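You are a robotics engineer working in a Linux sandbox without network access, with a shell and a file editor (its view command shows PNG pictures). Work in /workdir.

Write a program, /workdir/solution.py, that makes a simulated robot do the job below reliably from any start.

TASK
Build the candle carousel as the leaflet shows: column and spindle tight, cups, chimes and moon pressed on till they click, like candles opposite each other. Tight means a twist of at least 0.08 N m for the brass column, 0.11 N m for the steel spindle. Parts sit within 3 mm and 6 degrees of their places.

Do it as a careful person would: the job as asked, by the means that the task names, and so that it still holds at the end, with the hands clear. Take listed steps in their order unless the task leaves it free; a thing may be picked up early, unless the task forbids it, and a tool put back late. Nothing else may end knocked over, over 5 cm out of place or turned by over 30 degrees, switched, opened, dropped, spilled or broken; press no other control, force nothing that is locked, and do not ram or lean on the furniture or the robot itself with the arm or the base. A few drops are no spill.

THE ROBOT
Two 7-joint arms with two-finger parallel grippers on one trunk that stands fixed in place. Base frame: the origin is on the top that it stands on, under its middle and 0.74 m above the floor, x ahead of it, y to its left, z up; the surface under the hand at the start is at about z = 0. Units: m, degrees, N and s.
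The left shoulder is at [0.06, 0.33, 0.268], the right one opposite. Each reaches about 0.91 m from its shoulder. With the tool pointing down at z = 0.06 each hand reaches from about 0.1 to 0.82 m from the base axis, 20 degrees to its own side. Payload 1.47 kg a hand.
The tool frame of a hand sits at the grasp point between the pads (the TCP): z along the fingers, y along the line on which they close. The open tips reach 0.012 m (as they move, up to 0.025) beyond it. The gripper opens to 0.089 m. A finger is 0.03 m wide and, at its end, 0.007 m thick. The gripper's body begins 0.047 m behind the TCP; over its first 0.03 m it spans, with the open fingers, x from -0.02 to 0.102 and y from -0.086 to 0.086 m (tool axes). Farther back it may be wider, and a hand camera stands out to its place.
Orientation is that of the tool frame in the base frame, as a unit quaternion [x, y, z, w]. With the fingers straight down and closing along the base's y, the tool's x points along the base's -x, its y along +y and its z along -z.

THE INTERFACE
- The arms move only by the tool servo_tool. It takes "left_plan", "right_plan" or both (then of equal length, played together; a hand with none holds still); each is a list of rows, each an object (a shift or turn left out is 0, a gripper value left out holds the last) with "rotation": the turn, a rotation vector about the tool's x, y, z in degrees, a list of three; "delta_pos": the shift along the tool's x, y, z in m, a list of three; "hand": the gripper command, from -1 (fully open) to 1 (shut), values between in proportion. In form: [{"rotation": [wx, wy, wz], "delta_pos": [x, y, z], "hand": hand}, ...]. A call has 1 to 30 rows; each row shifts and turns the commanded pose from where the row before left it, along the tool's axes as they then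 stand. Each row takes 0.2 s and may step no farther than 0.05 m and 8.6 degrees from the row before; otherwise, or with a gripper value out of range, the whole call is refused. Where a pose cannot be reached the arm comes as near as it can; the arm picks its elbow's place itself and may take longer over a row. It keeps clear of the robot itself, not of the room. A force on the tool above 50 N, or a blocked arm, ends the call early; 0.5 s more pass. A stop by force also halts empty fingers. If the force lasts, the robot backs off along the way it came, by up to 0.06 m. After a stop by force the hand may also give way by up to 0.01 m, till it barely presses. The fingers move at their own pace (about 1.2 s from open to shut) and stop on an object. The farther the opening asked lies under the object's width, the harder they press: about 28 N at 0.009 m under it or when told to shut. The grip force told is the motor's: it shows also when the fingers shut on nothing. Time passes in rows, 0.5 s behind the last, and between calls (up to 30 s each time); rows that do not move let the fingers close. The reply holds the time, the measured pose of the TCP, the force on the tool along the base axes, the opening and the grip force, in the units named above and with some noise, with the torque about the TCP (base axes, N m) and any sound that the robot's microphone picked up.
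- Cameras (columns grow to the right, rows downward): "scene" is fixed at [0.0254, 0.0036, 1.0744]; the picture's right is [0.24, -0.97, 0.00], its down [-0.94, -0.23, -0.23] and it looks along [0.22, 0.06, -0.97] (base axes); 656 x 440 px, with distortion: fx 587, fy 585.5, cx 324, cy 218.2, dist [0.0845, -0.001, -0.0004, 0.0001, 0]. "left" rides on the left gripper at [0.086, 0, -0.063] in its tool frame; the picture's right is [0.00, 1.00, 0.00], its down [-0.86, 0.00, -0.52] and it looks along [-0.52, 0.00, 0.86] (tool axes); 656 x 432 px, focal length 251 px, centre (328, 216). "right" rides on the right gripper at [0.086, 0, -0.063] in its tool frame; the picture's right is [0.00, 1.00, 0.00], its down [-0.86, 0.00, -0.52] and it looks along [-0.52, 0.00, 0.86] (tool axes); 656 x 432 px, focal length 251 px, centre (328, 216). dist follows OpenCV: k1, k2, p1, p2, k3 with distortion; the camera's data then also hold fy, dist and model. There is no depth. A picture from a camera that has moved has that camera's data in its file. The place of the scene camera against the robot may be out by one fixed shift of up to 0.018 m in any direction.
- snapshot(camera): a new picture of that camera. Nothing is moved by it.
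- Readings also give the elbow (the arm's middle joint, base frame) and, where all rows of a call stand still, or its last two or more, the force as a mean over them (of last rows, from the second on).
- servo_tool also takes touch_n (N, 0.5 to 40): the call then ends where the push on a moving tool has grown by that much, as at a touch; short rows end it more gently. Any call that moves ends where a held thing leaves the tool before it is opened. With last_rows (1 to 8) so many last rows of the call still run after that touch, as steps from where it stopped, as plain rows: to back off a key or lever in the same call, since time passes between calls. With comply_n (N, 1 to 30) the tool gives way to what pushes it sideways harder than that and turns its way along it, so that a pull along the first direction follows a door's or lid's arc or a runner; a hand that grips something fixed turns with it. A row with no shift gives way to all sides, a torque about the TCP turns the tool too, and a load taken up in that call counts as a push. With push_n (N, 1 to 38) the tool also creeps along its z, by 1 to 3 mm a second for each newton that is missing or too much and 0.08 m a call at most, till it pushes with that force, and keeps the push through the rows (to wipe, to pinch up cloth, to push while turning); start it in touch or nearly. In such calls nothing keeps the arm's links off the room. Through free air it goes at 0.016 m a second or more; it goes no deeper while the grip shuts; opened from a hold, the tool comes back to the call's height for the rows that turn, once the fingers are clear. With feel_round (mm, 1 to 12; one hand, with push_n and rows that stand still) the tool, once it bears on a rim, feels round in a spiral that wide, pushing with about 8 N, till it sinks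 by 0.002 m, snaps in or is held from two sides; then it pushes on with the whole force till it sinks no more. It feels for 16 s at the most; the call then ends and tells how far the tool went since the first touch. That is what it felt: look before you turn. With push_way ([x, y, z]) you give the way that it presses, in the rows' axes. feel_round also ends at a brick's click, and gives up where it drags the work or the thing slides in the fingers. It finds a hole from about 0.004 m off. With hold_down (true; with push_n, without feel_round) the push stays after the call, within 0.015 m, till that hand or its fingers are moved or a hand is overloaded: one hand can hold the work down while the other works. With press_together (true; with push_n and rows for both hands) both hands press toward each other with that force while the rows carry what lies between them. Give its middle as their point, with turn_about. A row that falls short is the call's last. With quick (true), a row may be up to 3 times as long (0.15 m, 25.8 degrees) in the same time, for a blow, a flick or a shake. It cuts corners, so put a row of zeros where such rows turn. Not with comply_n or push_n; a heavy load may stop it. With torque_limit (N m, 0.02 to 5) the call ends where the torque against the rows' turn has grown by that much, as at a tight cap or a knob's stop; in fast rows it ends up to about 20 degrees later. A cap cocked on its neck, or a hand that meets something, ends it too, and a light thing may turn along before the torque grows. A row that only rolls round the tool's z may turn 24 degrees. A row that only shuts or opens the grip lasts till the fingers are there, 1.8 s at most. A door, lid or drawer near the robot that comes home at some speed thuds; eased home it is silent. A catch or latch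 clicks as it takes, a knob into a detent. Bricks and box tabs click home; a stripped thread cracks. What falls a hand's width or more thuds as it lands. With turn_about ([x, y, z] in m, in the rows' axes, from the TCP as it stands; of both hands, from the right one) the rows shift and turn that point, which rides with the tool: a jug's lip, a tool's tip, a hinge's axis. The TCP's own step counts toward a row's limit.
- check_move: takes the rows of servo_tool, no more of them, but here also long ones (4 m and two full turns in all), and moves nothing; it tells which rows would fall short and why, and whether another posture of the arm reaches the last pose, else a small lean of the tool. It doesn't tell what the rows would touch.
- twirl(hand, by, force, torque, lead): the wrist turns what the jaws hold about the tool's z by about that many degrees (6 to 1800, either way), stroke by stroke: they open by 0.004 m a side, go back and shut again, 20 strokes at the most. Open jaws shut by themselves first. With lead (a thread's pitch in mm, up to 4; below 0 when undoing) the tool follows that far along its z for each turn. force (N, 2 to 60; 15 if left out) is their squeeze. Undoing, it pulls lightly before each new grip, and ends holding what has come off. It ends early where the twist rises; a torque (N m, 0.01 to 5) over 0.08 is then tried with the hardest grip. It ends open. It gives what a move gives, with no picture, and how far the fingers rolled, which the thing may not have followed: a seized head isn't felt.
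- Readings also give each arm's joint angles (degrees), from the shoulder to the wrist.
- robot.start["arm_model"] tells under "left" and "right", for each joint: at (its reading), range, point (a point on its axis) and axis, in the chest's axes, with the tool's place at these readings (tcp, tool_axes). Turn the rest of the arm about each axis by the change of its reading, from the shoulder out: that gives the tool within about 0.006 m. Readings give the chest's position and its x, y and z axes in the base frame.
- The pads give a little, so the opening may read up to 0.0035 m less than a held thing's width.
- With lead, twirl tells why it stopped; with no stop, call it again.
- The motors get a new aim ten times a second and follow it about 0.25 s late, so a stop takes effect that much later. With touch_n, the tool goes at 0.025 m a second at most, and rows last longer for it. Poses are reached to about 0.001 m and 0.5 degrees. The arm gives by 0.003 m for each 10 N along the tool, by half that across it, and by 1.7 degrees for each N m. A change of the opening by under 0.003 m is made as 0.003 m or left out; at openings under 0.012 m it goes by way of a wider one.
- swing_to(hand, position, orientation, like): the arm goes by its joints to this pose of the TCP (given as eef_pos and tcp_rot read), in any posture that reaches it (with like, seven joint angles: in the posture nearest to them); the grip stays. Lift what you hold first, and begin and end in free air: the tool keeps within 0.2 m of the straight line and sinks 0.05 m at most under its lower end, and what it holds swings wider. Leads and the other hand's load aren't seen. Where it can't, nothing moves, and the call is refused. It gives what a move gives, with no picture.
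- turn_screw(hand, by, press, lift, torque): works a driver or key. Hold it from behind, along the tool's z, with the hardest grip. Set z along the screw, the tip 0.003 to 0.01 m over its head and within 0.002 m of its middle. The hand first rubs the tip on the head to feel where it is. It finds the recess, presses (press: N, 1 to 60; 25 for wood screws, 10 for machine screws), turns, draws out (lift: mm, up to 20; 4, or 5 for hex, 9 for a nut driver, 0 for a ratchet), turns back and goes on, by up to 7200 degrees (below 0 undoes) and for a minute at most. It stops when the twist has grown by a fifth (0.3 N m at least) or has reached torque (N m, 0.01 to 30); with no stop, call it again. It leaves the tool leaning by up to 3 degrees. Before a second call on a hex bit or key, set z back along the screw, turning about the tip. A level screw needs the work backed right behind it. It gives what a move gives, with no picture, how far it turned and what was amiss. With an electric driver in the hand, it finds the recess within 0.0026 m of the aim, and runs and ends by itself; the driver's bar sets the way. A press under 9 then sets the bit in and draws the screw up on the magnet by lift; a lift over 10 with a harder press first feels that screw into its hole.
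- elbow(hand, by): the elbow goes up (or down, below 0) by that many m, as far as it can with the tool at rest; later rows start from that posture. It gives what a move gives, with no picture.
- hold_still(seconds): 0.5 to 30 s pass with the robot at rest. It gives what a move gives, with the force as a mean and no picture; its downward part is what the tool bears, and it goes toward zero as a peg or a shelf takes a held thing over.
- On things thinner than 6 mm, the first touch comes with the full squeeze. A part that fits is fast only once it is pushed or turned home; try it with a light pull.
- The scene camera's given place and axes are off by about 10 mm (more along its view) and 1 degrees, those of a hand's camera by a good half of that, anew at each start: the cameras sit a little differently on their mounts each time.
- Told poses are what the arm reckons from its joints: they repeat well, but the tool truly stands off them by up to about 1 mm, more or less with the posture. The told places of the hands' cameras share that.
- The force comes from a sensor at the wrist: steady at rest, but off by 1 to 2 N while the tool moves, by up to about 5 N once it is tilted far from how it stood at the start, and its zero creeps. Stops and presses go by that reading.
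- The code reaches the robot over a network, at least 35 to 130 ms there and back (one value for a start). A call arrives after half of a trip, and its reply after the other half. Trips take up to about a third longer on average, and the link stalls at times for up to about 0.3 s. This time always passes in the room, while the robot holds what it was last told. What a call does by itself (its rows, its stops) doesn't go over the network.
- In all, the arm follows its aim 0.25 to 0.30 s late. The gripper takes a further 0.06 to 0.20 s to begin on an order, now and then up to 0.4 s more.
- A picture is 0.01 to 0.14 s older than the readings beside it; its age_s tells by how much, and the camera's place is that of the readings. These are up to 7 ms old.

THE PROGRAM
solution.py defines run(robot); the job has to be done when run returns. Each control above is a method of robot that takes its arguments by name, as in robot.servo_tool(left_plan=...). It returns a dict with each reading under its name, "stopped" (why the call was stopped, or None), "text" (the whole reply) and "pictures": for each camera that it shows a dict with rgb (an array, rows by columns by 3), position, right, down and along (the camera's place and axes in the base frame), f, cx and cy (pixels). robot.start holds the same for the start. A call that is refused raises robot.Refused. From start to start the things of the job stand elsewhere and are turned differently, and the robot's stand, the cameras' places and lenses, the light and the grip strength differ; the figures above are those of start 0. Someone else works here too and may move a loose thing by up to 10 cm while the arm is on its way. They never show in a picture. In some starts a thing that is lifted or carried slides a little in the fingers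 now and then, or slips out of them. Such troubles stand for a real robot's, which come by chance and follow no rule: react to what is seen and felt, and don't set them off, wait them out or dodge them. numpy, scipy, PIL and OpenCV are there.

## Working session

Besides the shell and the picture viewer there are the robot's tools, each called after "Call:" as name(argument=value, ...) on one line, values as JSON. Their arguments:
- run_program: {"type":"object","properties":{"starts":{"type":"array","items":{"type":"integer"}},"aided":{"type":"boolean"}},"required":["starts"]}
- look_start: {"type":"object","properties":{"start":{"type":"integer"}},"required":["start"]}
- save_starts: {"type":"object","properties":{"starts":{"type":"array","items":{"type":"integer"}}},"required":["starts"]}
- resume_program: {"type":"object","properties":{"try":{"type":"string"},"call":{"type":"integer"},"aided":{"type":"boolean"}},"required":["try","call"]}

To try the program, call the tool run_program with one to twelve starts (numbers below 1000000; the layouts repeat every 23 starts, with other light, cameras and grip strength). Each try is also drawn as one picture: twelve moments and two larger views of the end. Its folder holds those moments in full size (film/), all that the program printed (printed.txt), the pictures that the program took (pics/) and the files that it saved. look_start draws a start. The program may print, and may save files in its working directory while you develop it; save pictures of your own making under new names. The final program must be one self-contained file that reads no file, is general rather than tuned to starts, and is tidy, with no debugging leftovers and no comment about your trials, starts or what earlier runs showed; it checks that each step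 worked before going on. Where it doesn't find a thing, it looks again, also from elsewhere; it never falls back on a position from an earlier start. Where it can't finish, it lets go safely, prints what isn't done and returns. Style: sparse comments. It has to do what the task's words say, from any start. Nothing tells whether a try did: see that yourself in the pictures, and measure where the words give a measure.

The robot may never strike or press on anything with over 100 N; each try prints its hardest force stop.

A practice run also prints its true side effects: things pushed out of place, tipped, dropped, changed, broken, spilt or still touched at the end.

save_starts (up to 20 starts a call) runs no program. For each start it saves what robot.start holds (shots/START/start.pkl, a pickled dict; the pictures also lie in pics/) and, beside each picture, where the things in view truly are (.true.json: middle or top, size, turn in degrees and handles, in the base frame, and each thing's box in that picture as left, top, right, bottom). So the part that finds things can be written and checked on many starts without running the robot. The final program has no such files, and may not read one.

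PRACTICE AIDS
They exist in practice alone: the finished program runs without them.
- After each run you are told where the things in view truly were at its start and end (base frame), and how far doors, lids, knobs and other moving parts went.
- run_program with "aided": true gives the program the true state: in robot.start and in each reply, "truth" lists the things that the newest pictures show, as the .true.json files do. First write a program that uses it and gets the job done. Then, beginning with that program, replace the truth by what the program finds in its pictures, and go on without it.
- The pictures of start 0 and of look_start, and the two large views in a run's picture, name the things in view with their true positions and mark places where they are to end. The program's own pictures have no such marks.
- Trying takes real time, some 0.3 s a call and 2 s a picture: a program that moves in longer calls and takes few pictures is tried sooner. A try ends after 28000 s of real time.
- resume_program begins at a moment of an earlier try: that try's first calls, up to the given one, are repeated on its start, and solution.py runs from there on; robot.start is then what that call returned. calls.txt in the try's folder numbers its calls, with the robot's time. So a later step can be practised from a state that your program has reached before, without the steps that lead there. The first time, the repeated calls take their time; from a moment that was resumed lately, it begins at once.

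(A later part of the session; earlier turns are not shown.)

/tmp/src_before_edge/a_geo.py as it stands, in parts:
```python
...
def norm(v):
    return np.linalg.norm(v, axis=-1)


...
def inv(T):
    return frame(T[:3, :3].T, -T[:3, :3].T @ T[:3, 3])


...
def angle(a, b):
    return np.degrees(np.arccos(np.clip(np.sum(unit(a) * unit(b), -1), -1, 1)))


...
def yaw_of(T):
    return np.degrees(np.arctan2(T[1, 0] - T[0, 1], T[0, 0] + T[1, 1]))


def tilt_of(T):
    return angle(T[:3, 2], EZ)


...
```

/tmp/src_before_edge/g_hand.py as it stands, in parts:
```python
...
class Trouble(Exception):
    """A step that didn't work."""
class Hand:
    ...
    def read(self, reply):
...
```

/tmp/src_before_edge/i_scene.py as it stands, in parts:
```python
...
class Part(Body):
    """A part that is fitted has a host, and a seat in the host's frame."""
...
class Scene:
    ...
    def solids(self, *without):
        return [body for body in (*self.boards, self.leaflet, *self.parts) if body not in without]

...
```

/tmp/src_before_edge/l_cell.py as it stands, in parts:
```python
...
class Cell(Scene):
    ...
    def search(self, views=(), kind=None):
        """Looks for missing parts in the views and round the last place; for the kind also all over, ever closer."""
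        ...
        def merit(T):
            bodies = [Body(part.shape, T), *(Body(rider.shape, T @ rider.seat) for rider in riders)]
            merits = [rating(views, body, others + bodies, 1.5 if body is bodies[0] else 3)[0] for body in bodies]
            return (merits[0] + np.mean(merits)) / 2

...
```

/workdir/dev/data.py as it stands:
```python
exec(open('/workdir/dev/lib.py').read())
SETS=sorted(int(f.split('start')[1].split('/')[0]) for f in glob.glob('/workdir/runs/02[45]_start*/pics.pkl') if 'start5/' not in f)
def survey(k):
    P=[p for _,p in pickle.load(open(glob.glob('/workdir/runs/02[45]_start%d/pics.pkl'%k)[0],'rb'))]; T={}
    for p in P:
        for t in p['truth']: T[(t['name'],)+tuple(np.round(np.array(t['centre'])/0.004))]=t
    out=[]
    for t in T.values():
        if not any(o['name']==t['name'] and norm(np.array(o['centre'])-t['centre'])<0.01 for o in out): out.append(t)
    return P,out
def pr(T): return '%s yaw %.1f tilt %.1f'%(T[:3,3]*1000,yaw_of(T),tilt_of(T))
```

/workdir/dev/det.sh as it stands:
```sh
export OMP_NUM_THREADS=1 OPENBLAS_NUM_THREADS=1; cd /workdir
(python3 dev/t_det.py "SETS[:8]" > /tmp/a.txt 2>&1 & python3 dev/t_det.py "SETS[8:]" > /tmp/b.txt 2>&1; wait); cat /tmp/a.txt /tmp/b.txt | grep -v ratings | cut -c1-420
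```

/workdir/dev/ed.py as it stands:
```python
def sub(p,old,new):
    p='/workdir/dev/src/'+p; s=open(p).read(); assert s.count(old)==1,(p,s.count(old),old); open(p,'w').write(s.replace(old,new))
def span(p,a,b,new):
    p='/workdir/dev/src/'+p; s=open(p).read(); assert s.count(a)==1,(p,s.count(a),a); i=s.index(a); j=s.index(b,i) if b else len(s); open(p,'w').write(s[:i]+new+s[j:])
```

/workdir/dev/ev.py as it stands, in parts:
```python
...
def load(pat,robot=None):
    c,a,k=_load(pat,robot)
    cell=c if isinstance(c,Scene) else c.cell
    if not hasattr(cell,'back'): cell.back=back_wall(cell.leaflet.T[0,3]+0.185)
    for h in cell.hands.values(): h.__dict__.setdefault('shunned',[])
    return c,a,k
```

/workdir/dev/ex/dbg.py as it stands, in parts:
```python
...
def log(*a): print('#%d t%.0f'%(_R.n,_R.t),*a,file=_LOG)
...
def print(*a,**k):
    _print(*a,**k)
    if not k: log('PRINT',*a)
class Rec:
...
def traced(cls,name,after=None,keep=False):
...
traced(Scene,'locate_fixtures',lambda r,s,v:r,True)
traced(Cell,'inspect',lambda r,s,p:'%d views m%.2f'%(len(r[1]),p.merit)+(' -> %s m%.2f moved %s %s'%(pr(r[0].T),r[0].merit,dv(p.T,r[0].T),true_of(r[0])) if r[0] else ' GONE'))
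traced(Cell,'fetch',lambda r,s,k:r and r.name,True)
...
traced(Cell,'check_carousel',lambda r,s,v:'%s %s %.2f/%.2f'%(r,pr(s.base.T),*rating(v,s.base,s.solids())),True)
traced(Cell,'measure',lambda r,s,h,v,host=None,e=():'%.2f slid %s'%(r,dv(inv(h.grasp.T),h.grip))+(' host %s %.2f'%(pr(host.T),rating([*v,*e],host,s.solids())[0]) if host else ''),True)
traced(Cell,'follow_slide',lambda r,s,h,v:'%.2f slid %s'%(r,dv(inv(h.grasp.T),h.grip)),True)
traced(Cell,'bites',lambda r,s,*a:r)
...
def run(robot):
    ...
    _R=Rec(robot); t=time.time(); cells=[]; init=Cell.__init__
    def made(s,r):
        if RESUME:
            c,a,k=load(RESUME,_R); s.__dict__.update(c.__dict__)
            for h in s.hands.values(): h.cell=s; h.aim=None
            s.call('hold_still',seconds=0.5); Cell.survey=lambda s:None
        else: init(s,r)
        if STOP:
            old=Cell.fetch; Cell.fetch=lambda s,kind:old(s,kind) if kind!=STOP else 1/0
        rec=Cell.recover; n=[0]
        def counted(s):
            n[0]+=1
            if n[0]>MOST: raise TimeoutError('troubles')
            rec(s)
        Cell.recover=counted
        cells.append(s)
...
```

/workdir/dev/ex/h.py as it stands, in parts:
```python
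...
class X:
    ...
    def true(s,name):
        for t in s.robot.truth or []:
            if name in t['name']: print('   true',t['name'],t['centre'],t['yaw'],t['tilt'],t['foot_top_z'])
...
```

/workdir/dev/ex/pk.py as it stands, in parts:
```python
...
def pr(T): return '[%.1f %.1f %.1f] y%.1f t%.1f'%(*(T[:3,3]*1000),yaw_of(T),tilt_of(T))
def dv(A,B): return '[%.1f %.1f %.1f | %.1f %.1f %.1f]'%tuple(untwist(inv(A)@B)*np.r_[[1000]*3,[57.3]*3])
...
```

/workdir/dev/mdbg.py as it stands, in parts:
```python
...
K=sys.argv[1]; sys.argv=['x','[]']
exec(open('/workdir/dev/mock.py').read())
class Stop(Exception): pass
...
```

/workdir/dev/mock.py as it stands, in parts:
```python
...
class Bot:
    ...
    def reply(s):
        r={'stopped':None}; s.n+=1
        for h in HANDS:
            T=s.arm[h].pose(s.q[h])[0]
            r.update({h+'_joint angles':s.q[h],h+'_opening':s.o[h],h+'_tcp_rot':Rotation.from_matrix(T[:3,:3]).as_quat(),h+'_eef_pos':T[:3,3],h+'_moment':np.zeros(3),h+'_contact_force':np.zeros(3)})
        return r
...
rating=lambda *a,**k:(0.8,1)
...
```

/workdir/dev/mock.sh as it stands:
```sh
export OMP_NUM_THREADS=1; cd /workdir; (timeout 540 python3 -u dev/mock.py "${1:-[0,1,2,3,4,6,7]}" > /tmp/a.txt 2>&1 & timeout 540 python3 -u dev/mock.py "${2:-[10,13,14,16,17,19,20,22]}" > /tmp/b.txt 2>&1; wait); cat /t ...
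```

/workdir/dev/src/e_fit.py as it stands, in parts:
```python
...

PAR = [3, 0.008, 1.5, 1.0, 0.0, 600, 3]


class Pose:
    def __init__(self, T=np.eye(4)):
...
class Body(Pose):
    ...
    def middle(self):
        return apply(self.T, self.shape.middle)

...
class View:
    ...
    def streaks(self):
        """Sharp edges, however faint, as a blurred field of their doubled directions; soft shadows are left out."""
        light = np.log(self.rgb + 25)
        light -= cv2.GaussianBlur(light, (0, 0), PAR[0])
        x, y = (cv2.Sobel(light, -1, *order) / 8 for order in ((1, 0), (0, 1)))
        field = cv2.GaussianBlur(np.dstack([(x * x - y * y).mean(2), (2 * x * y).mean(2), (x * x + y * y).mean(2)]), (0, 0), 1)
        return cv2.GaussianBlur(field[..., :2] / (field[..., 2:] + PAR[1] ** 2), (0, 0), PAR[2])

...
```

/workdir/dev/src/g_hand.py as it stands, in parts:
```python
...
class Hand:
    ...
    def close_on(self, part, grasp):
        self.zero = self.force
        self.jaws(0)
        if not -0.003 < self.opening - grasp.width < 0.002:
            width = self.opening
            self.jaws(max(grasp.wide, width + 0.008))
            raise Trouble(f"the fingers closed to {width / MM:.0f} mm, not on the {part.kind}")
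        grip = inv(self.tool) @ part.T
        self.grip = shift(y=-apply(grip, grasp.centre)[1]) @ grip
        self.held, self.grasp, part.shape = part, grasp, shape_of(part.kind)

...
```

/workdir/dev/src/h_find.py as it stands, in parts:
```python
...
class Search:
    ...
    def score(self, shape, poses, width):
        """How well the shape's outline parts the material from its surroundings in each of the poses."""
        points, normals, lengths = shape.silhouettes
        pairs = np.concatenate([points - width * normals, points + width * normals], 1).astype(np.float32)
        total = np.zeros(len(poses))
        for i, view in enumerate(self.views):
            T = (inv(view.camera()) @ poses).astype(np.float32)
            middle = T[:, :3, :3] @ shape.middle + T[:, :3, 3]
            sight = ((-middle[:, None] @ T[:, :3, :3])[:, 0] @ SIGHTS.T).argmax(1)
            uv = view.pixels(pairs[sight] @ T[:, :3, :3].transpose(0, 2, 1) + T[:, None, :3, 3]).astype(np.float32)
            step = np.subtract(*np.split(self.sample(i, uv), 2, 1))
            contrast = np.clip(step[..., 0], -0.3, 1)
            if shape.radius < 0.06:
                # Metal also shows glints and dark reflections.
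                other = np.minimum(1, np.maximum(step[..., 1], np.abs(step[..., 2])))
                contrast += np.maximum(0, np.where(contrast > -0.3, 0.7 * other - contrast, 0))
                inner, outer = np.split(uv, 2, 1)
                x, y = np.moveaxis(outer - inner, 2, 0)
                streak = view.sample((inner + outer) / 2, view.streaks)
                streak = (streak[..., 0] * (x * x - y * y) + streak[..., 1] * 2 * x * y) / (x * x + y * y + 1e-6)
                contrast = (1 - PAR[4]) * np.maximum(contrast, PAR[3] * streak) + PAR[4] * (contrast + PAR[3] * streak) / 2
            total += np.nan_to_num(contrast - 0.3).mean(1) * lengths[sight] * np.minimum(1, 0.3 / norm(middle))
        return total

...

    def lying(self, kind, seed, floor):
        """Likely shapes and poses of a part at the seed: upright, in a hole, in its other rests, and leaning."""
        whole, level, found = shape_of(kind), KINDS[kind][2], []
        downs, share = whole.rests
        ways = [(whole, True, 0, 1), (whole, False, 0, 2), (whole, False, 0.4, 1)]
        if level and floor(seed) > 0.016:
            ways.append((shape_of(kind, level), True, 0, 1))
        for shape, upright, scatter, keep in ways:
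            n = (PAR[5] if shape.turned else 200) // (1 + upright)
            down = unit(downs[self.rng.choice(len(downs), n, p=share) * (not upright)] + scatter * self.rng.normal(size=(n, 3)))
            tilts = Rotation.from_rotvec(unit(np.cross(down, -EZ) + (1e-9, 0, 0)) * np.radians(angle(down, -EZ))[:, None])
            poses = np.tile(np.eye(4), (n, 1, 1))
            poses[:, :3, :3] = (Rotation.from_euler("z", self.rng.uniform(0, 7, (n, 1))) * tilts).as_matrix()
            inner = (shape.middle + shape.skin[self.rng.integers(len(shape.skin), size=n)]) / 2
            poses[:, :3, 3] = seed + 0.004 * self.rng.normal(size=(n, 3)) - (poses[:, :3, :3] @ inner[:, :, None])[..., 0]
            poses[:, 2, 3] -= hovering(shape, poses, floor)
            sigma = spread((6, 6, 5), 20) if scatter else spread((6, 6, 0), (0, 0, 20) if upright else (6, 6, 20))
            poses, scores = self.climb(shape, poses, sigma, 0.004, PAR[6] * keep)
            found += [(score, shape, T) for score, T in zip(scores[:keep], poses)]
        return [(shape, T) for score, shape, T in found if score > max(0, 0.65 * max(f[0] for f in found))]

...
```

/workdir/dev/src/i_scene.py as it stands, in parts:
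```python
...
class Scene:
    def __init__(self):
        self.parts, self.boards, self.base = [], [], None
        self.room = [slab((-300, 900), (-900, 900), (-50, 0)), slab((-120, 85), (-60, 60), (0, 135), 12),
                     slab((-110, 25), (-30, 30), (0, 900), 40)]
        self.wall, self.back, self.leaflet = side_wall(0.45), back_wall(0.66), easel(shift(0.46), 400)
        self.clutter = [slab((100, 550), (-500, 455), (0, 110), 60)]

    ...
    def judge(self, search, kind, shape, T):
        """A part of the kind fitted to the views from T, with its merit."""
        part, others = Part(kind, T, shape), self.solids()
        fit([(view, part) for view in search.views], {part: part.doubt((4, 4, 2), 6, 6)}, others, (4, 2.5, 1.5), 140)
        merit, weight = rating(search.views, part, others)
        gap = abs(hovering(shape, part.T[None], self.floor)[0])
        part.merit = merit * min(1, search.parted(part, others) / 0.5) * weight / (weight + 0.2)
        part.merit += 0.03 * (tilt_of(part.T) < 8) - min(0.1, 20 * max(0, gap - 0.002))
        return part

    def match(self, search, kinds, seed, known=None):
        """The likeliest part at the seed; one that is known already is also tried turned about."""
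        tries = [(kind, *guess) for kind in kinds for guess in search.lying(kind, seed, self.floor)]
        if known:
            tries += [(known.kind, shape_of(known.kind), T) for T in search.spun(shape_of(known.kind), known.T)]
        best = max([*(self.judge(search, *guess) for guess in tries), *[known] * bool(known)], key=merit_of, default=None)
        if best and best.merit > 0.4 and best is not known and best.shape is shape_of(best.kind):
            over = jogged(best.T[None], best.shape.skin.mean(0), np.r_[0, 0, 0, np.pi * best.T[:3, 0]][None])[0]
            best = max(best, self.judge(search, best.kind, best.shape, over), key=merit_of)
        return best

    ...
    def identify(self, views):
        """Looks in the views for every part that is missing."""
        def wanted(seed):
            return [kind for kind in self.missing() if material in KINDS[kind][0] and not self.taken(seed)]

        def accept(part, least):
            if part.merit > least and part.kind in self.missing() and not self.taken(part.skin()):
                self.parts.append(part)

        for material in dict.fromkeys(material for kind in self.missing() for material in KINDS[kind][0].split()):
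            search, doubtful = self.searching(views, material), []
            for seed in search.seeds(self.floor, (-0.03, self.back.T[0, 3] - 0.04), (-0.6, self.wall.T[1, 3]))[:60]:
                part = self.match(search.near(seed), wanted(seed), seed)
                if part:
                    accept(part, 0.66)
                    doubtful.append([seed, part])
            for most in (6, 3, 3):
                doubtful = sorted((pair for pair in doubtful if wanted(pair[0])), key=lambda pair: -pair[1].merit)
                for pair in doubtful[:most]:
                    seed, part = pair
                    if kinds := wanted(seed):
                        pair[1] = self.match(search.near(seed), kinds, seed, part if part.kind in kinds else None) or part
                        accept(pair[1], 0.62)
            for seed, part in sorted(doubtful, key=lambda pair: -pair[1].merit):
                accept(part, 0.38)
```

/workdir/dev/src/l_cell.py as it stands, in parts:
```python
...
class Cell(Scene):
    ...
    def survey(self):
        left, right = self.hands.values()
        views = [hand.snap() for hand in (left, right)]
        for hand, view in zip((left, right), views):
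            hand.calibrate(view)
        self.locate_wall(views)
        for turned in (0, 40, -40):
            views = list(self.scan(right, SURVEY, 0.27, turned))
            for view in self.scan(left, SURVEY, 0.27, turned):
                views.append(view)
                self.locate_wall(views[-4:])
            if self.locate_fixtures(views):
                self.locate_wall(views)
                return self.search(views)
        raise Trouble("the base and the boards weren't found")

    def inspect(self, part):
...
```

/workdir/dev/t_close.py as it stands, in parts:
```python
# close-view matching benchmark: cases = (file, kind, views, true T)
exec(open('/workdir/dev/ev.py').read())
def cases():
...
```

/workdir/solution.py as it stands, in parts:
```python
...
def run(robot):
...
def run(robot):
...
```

```bash
cd /workdir; time bash dev/det.sh
```

```text
0 True base [-0.21 -0.38] t 46.9 missing [] MISS vane [ 468. -306.   10.]|extra spindle [270. 261.  47.] tilt 1 m0.55|extra vane [ -38. -337.   13.] tilt 4 m0.42 minmerit [(0.42, 'vane'), (0.55, 'spindle')]
1 True base [-0.32 -0.21] t 39.6 missing []  minmerit [(0.59, 'vane'), (0.64, 'moon')]
2 True base [ 0.16 -0.83] t 27.3 missing [] extra spindle [317. 129.  47.] tilt 1 m0.43 minmerit [(0.43, 'spindle'), (0.68, 'vane')]
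3 True base [-0.04  0.04] t 32.5 missing []  minmerit [(0.67, 'spindle'), (0.69, 'vane')]
4 True base [-0.18 -0.13] t 47.9 missing []  minmerit [(0.61, 'spindle'), (0.67, 'vane')]
6 True base [-0.36 -0.05] t 47.8 missing [] extra moon [313. -35.  10.] tilt 75 m0.46 minmerit [(0.46, 'moon'), (0.61, 'vane')]
7 True base [-0.17  0.19] t 58.2 missing [] extra spindle [270. 261.  47.] tilt 1 m0.51 minmerit [(0.51, 'spindle'), (0.6, 'vane')]
10 True base [0.32 0.75] t 37.2 missing []  minmerit [(0.66, 'spindle'), (0.68, 'white candle')]
13 True base [-0.25  0.14] t 45.9 missing []  minmerit [(0.57, 'vane'), (0.59, 'vane')]
14 True base [0.04 0.08] t 41.0 missing [] MISS spindle [317. 123.  44.]|extra spindle [ 419. -423.   16.] tilt 96 m0.54 minmerit [(0.54, 'spindle'), (0.62, 'white candle')]
16 True base [-0.5  -0.25] t 21.7 missing []  minmerit [(0.67, 'spindle'), (0.71, 'vane')]
17 True base [-0.47 -0.14] t 25.0 missing [] extra spindle [ 419. -423.   17.] tilt 95 m0.57 minmerit [(0.57, 'spindle'), (0.69, 'vane')]
19 True base [-0.02  0.08] t 39.2 missing []  minmerit [(0.54, 'vane'), (0.63, 'moon')]
20 True base [-0.28 -0.07] t 27.2 missing [] vane d[-0.8  1.2 -1. ] tilt 82/90 m0.58|vane d[-5.9  3.8 10.3] tilt 153/27 m0.66 minmerit [(0.58, 'vane'), (0.65, 'vane')]
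22 True base [-0.51 -0.64] t 34.7 missing []  minmerit [(0.66, 'spindle'), (0.69, 'vane')]
real	6m0.598s
user	10m4.613s
sys	0m1.424s
```

```bash
cd /workdir; python3 - <<'E'
s=open('/workdir/dev/ed.py').read().replace("p='/workdir/dev/src/'+p;","p='/workdir/dev/src/'+p+'.py'*(not p.endswith('.py'));")
open('/workdir/dev/ed.py','w').write(s)
exec(s)
sub('e_fit','PAR = [3, 0.008, 1.5, 1.0, 0.0, 600, 3]\n\n\n','')
sub('e_fit','(0, 0), PAR[0])','(0, 0), 3)')
sub('e_fit','PAR[1] ** 2), (0, 0), PAR[2])','0.008 ** 2), (0, 0), 1.5)')
sub('h_find','contrast = (1 - PAR[4]) * np.maximum(contrast, PAR[3] * streak) + PAR[4] * (contrast + PAR[3] * streak) / 2','contrast = np.maximum(contrast, streak)')
sub('h_find','def lying(self, kind, seed, floor):','def lying(self, kind, seed, floor, effort):')
sub('h_find','(PAR[5] if shape.turned else 200) // (1 + upright)','(600 if shape.turned else 200) * effort ** 2 // (1 + upright)')
sub('h_find','PAR[6] * keep)','3 * effort * keep)')
sub('i_scene','search.lying(kind, seed, self.floor)]','search.lying(kind, seed, self.floor, 2 if known else 1)]')
E
cat dev/off.py; cat dev/ev.py; python3 - <<'E'
import json,glob
for k in (14,17):
    f=sorted(glob.glob('/workdir/shots/%d/pics/*scene*.true.json'%k))[0]
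    T=json.load(open(f))
    T=T if isinstance(T,list) else T.get('things',T)
    print(k,[(t['name'][-8:],[round(x*1000) for x in t['centre']]) for t in T])
E
```

```text
exec(open('/workdir/dev/data.py').read())
class Fake:
    def __init__(s,k):
        s.start=pickle.load(open('/workdir/shots/%d/start.pkl'%k,'rb')); s.pic=None
    def snapshot(s,camera): return {'pictures':{camera:s.pic}}
class Mini:
    def __init__(s,k):
        s.robot=Fake(k); s.hands={h:Hand(s,h,s.robot.start['arm_model'][h]) for h in HANDS}
    def call(s,name,**k): return s.robot.snapshot(**k)
def replay(cell,P):
    V=[]
    for p in P:
        for h in cell.hands.values(): h.read(p['reply'])
        cell.robot.pic=p; V.append(cell.hands[p['cam']].snap()); V[-1].name=p['cam']
    return V
exec(open('/workdir/dev/lib.py').read())
exec(open('/workdir/dev/ex/pk.py').read())
def out(ims,cols=4): sheet(ims,'/workdir/dev/v/a.png',cols=cols)
_load=load
def load(pat,robot=None):
    c,a,k=_load(pat,robot)
    cell=c if isinstance(c,Scene) else c.cell
    if not hasattr(cell,'back'): cell.back=back_wall(cell.leaflet.T[0,3]+0.185)
    for h in cell.hands.values(): h.__dict__.setdefault('shunned',[])
    return c,a,k
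14 [('sel base', [368, -93, 13]), ('l candle', [247, 276, 54]), ('l candle', [317, 278, 54]), ('l candle', [387, 280, 54]), ('l candle', [457, 282, 54]), ('bell bar', [197, -236, 10]), ('otor hub', [471, -323, 35]), ('tor vane', [128, -477, 10]), ('tor vane', [302, -423, 20]), ('tor vane', [360, -423, 20]), ('tor vane', [418, -423, 20]), ('tor vane', [476, -423, 20]), ('ndle cup', [250, 201, 32]), ('ndle cup', [320, 203, 32]), ('ndle cup', [389, 205, 32]), ('ndle cup', [459, 207, 32])]
17 [('sel base', [362, -86, 13]), ('l candle', [255, 266, 54]), ('l candle', [325, 266, 54]), ('l candle', [395, 266, 54]), ('l candle', [465, 266, 54]), ('bell bar', [173, -276, 10]), ('otor hub', [470, -222, 27]), ('tor vane', [233, -393, 14]), ('tor vane', [487, -345, 14]), ('tor vane', [418, -423, 20]), ('tor vane', [476, -423, 20]), ('ndle cup', [255, 191, 32]), ('ndle cup', [325, 191, 32]), ('ndle cup', [395, 191, 32]), ('ndle cup', [465, 191, 32]), ('s column', [430, 111, 58])]
```

```bash
cd /workdir; grep -h -A0 "< inspect" runs/02[6-8]_start*/log.txt | head -5; python3 - <<'E'
import glob,re,collections
D=collections.defaultdict(list)
for f in glob.glob('/workdir/runs/02[6-8]_start*/log.txt'):
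    kind=None
    for l in open(f):
        m=re.search(r'> inspect (.*)',l)
        if m: kind=m.group(1).strip()
        if '< inspect' in l:
            ms=re.findall(r' m(-?\d\.\d\d)',l)
            D[kind].append((ms[-1] if 'GONE' not in l else 'G'))
for k,v in D.items(): print(k,sorted(v))
E
```

```text
#51 t109 < inspect 2 views m0.77 -> [425.6 116.8 8.9] y62.1 t0.4 m0.70 moved [0.4 0.1 2.3 | -0.3 -0.4 60.3]  
--
#122 t225 < inspect 2 views m0.83 -> [219.1 -284.3 17.2] y-45.1 t1.9 m0.60 moved [-0.5 -0.1 -1.0 | 0.8 0.2 -0.0] TRUE d[-0.1  0.5 -2. ] y135.0 t0 
--
#157 t273 < inspect 2 views m0.72 -> [315.8 116.1 8.2] y66.3 t0.5 m0.66 moved [-0.0 0.1 1.7 | 0.6 0.5 0.0]  Traceback (most recent call last):
  File "<stdin>", line 10, in <module>
IndexError: list index out of range
```

```bash
cd /workdir; python3 - <<'E'
import glob,re,collections
D=collections.defaultdict(list)
for f in glob.glob('/workdir/runs/02[6-8]_start*/log.txt'):
    kind=None
    for l in open(f):
        m=re.search(r'> inspect (.*)',l)
        if m: kind=m.group(1).strip()
        if '< inspect' in l:
            ms=re.findall(r' m(-?\d\.\d\d)',l)
            if ms: D[kind].append((ms[-1][1:] if 'GONE' not in l else 'G'))
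for k,v in D.items(): print(k,' '.join(sorted(v)))
E
time bash dev/det.sh
```

```text
white candle .52 .56 .65 .66 .67 .68 .68 .70 .74 .76 .77
spindle .46 .56 .56 .58 .60 .62 .63 .63 .63 .65 .66 .68 .75 G G G G G G G G G G G G G G G G G G G G G G G G G G G G G G G G G G G G G G G G G G G G G
column .60 .64 .66 .69 .70 .70 .71 .71
bar .59 .60 .66 .67 .68 .71 .74 .76
chime .72 .72 .73 .73 .73 .74 .75 .75 .75 .76 .77 .78 .79 .79 .79 .81 .82 G
cup .58 .58 .60 .60 .61 .62 .62 .62 .62 .63 .63 .63 .64 .64 .64 .64 .65 .65 .65 .66 .66 .66 .66 .67 .67 .68 .68 .69 .69 .70 .70 .70 .70 .70 .70 .71 .72 .75 .75 G
purple candle .72 .72 .77 .80 .82 .83 .83 .84
hub .62 .65 .67 .69 .70 .73
vane .46 .47 .48 .48 .49 .50 .50 .52 .53 .53 .53 .53 .54 .54 .54 .55 .55 .55 .56 .56 .56 .56 .57 .57 .58 .59 .59 .59 .60 .60 .60 .61 .61 .62 .62 .62 .62 .63 .64 .64 .64 .64 .64 .64 .67 .67 .67 .68 .69 .70 .72 G G G G G G G G G G G G G G G G G G G G G G G G G G G G G G
moon .59 .66 .67
0 True base [-0.21 -0.38] t 46.1 missing [] extra spindle [270. 261.  47.] tilt 1 m0.55 minmerit [(0.55, 'spindle'), (0.64, 'vane')]
1 True base [-0.32 -0.21] t 41.0 missing []  minmerit [(0.59, 'vane'), (0.64, 'moon')]
2 True base [ 0.16 -0.83] t 26.7 missing [] extra spindle [ 420. -424.   16.] tilt 95 m0.56 minmerit [(0.56, 'spindle'), (0.68, 'vane')]
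3 True base [-0.04  0.04] t 31.6 missing []  minmerit [(0.67, 'spindle'), (0.69, 'vane')]
4 True base [-0.18 -0.13] t 46.0 missing [] vane d[ 0.7  1.5 -0.9] tilt 99/90 m0.65 minmerit [(0.61, 'spindle'), (0.65, 'vane')]
6 True base [-0.36 -0.05] t 48.6 missing [] extra moon [265.  37.  11.] tilt 64 m0.44 minmerit [(0.44, 'moon'), (0.61, 'vane')]
7 True base [-0.17  0.19] t 54.2 missing [] extra spindle [270. 261.  47.] tilt 1 m0.51 minmerit [(0.51, 'spindle'), (0.6, 'vane')]
10 True base [0.32 0.75] t 33.0 missing []  minmerit [(0.67, 'spindle'), (0.68, 'white candle')]
13 True base [-0.25  0.14] t 49.7 missing []  minmerit [(0.57, 'vane'), (0.59, 'vane')]
14 True base [0.04 0.08] t 42.6 missing [] MISS spindle [317. 123.  44.]|extra spindle [ 420. -423.   16.] tilt 96 m0.56 minmerit [(0.56, 'spindle'), (0.62, 'white candle')]
16 True base [-0.5  -0.25] t 20.9 missing []  minmerit [(0.67, 'spindle'), (0.71, 'vane')]
17 True base [-0.47 -0.14] t 25.1 missing [] extra spindle [ 419. -423.   16.] tilt 95 m0.56 minmerit [(0.56, 'spindle'), (0.69, 'vane')]
19 True base [-0.02  0.08] t 38.2 missing []  minmerit [(0.59, 'vane'), (0.63, 'moon')]
20 True base [-0.28 -0.07] t 27.7 missing [] vane d[-0.8  1.2 -1. ] tilt 82/90 m0.58|vane d[-5.9  3.8 10.3] tilt 153/27 m0.66 minmerit [(0.58, 'vane'), (0.65, 'vane')]
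22 True base [-0.51 -0.64] t 32.5 missing []  minmerit [(0.66, 'spindle'), (0.69, 'vane')]
real	5m47.775s
user	9m55.302s
sys	0m1.250s
```

```bash
cd /workdir; python3 - <<'E'
exec(open('/workdir/dev/ed.py').read())
sub('i_scene','self.parts, self.boards, self.base = [], [], None','self.parts, self.boards, self.base, self.misses = [], [], None, []')
sub('i_scene','''20 * max(0, gap - 0.002))
        return part''','''20 * max(0, gap - 0.002))
        part.merit -= 0.1 * sum(miss.kind == kind and norm(miss.middle() - part.middle()) < 0.006
                                and angle(miss.T[:3, 2], part.T[:3, 2]) < 20 for miss in self.misses)
        return part''')
sub('i_scene','"""A part of the kind fitted to the views from T, with its merit."""','"""A part of the kind fitted to the views from T, with its merit; that is less where the fingers have missed it."""')
sub('i_scene','''            for seed, part in sorted(doubtful, key=lambda pair: -pair[1].merit):''','''            for part in sorted((pair[1] for pair in doubtful), key=lambda part: -part.merit - 0.12 * (tilt_of(part.T) < 8)):''')
sub('g_hand','''            width = self.opening
''','''            width = self.opening
            self.cell.misses.append(Part(part.kind, part.T, part.shape))
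''')
sub('l_cell','''            self.search(views)
        raise Trouble(f"no {kind} was found")''','''            self.search(views)
        self.misses.clear()
        raise Trouble(f"no {kind} was found")''')
s=open('/workdir/dev/ex/dbg.py').read()
s=s.replace("""traced(Cell,'follow_slide',lambda r,s,h,v:'%.2f slid %s'%(r,dv(inv(h.grasp.T),h.grip)),True)""",
"""traced(Cell,'follow_slide',lambda r,s,h,v:'%d views slid %s'%(len(v),dv(inv(h.grasp.T),h.grip)),True)
traced(Cell,'face',lambda r,s,p,v:'%s seat yaw %.1f %.2f'%(pr(p.T),yaw_of(p.seat),rating(v,p,s.solids())[0]),True)
traced(Cell,'review',None,True); traced(Hand,'lift')""")
s=s.replace("traced(Cell,'inspect',lambda r,s,p:'%d views m%.2f'","traced(Cell,'inspect',lambda r,s,p:'%d views m%.2f'").replace("if r[0] else ' GONE'))","if r[0] else ' GONE %s'%pr(p.T)))")
s=s.replace("traced(Cell,'measure',lambda r,s,h,v,host=None,e=():","traced(Cell,'measure',lambda r,s,h,v,host,e:")
s=s.replace("    def made(s,r):","    def made(s,r):\n        s.misses=[]")
open('/workdir/dev/ex/dbg.py','w').write(s)
s=open('/workdir/dev/ev.py').read().replace("    for h in cell.hands","    cell.__dict__.setdefault('misses',[])\n    for h in cell.hands")
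open('/workdir/dev/ev.py','w').write(s)
s=open('/workdir/dev/mock.py').read().replace("r={'stopped':None}","r={'stopped':None,'text':''}")
open('/workdir/dev/mock.py','w').write(s)
E
cat dev/ex/pk.py; cat dev/build.py; bash dev/mock.sh "[0,1,4,6]" "[13,14,17,20]"
```

```text
import pickle,io,os,time,traceback,glob
_G=globals(); _KEYS={}
def _keyed(name):
    f=_G[name]
    def g(*a,**k):
        r=f(*a,**k); _KEYS[id(r)]=(name,a,k); return r
    _G[name]=g
_keyed('shape_of'); _keyed('gripper_shape')
class _P(pickle.Pickler):
    def persistent_id(s,o):
        if isinstance(o,type) and _G.get(o.__name__) is o and o.__module__==Cell.__module__: return ('class',o.__name__)
        if id(o) in _KEYS and isinstance(o,Solid): return ('call',)+_KEYS[id(o)]
        if type(o).__name__=='Rec': return ('robot',)
        if isinstance(o,np.ndarray) and o.ndim==3 and o.shape[0]>400 and id(o) in _FILES: return ('rgb',_FILES[id(o)])
_FILES={}
class _U(pickle.Unpickler):
    robot=None; cache={}
    def persistent_load(s,p):
        if p[0]=='class': return _G[p[1]]
        if p[0]=='call': return _G[p[1]](*p[2],**p[3])
        if p[0]=='robot': return s.robot
        if p[0]=='rgb':
            a=cv2.GaussianBlur(cv2.imread(p[1])[:,:,::-1].astype(np.float32),(0,0),0.6); _FILES[id(a)]=p[1]; return a
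def dump(o,f):
    with open(f,'wb') as h: _P(h,4).dump(o)
def load(pat,robot=None):
    u=_U(open(sorted(glob.glob(pat if pat[0]=='/' else '/workdir/runs/'+pat))[0],'rb')); u.robot=robot; return u.load()
def pr(T): return '[%.1f %.1f %.1f] y%.1f t%.1f'%(*(T[:3,3]*1000),yaw_of(T),tilt_of(T))
def dv(A,B): return '[%.1f %.1f %.1f | %.1f %.1f %.1f]'%tuple(untwist(inv(A)@B)*np.r_[[1000]*3,[57.3]*3])
def overlay(view,bodies,others=(),centre=None,half=70,scale=3):
    c=view.project(bodies[0].middle()) if centre is None else np.array(centre,float)
    o=np.round(np.clip(c,0,view.size)-half); M=np.array([[scale,0,-o[0]*scale],[0,scale,-o[1]*scale]],float)
    im=cv2.warpAffine(view.rgb[:,:,::-1].copy(),M,(int(2*half*scale),)*2,flags=cv2.INTER_CUBIC)
    im=(255*np.clip(im/255,0,1)**0.8).astype(np.uint8)
    for b in bodies:
        idx,outer=view.contour(b,list(others)+list(bodies),200)
        if len(idx)==0: continue
        _,uv,n=view.lines(b,idx)
        for p,k in zip((uv-o)*scale,outer>0.5): cv2.circle(im,(int(p[0]*8),int(p[1]*8)),7,(255,0,0) if k else (0,160,0),-1,cv2.LINE_AA,3)
    return cv2.rotate(im,cv2.ROTATE_180)
import glob,sys
src=''.join(open(f).read() for f in sorted(glob.glob('/workdir/dev/src/*.py')))
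for n in sys.argv[1:]: src+='\n\n'+(n+'\n' if '=' in n else open('/workdir/dev/ex/%s.py'%n).read())
compile(src,'solution.py','exec'); open('/workdir/solution.py','w').write(src); print(len(src.splitlines()),'lines')
      1 0 bar/r0 .. hub/r HO[ 38 -21  13] van/l0 van/r1 van/r1(0.3) van/r1(0.3) DOWN([ 28. -24.   3.] tilt 89) HO[ 37 -21  14] van/l1(0.3) HO[ 29 -21  11] moo/l | t 1314 calls 792 cpu 28
      1 1 bar/r0 .. hub/r van/r1 van/r0 van/r1(0.3) van/r0(0.4) DRAG(r [ -0. -50.   0.] tilt 0) HO[ 38 -21  13] van/l0(0.4) HO[ 37 -22  12] moo/l | t 1180 calls 750 cpu 35
      1 4 bar/r3 chi/r chi/r nolook(r) cup/l cup/l cup/l cup/l pur/l pur/l whi/l whi/l hub/r van/r0 nolook(r) HO[ 38 -21  13] van/l0 van/r0(0.4) van/r1(0.3) van/r1(0.3) HO[ 37 -22  12] moo/l | t 1163 calls 732 cpu 32
      9 Trouble: the moon lies where it can't be grasped.
      1 6 bar/r0 .. hub/r van/r1 DRAG(r [ 0. 50.  0.] tilt 35) HO[ 38 -21  13] van/l0 nolook(l) van/r0(0.4) van/r1(0.3) van/r1(0.3) | t 1403 calls 825 cpu 123
      1 13 HO[ 36 -21  15] bar/l6 chi/r chi/r nolook(r) cup/l cup/l cup/l cup/l pur/l pur/l whi/l whi/l hub/r van/r0 van/r0 van/r1(0.3) van/r0(0.4) HO[ 38 -21  18] van/l0(0.4) HO[ 37 -22  24] moo/l | t 1146 calls 738 cpu 30
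      9 Trouble: the spindle lies where it can't be grasped.
      1 14 bar/l5 | t 387 calls 203 cpu 34
      9 Trouble: the spindle lies where it can't be grasped.
      1 17 bar/r3 | t 373 calls 203 cpu 36
      1 20 DOWN([20. -8.  1.] tilt 0) bar/r0 .. hub/r van/r2 HO[ 29 -20  19] van/l1 van/r0(0.4) van/r0(0.4) HO[ 38 -21  26] van/l0(0.4) HO[ 29 -23  25] moo/l | t 1328 calls 814 cpu 36
```

```bash
cd /workdir; python3 dev/build.py pk dbg "CAP=4500" "MOST=12"; cp -r dev/src /tmp/src_029; cat > /tmp/smoke.py <<'E'
import pickle,sys,os
os.makedirs('/tmp/smk',exist_ok=True); os.chdir('/tmp/smk')
exec(open('/workdir/solution.py').read())
class Refused(Exception): pass
class B:
    Refused=Refused
    start=pickle.load(open('/workdir/shots/2/start.pkl','rb'))
    def snapshot(s,camera): return dict(s.start)
    def servo_tool(s,**k): raise KeyError('end')
    swing_to=servo_tool
run(B())
E
python3 /tmp/smoke.py; cat /tmp/smk/log.txt | cut -c1-200; df -h /workdir | tail -1; du -sh runs
```

```text
2483 lines
ERR KeyError('end') [('travel', 1056), ('<genexpr>', 1056), ('glide', 1034), ('swing', 1019), ('call', 1767), ('servo_tool', 9)]
end: unfitted 20 calls 2 t 0 wall 1 cpu 1
#0 t0 > survey
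#1 t0 keys snapshot ['stopped', 'text', 'time', 'left_eef_pos', 'left_tcp_rot', 'left_contact_force', 'left_moment', 'left_opening', 'left_gripper_force', 'left_joint angles', 'left_elbow', 'right_eef
#1 t0   . snap left
#2 t0   . snap right
#2 t0 PRINT ERR KeyError('end') [('travel', 1056), ('<genexpr>', 1056), ('glide', 1034), ('swing', 1019), ('call', 1767), ('servo_tool', 9)]
#2 t0 PRINT end: unfitted 20 calls 2 t 0 wall 1 cpu 1
/dev/vda        252G  4.1G   78G   5% /
2.5G	runs
```

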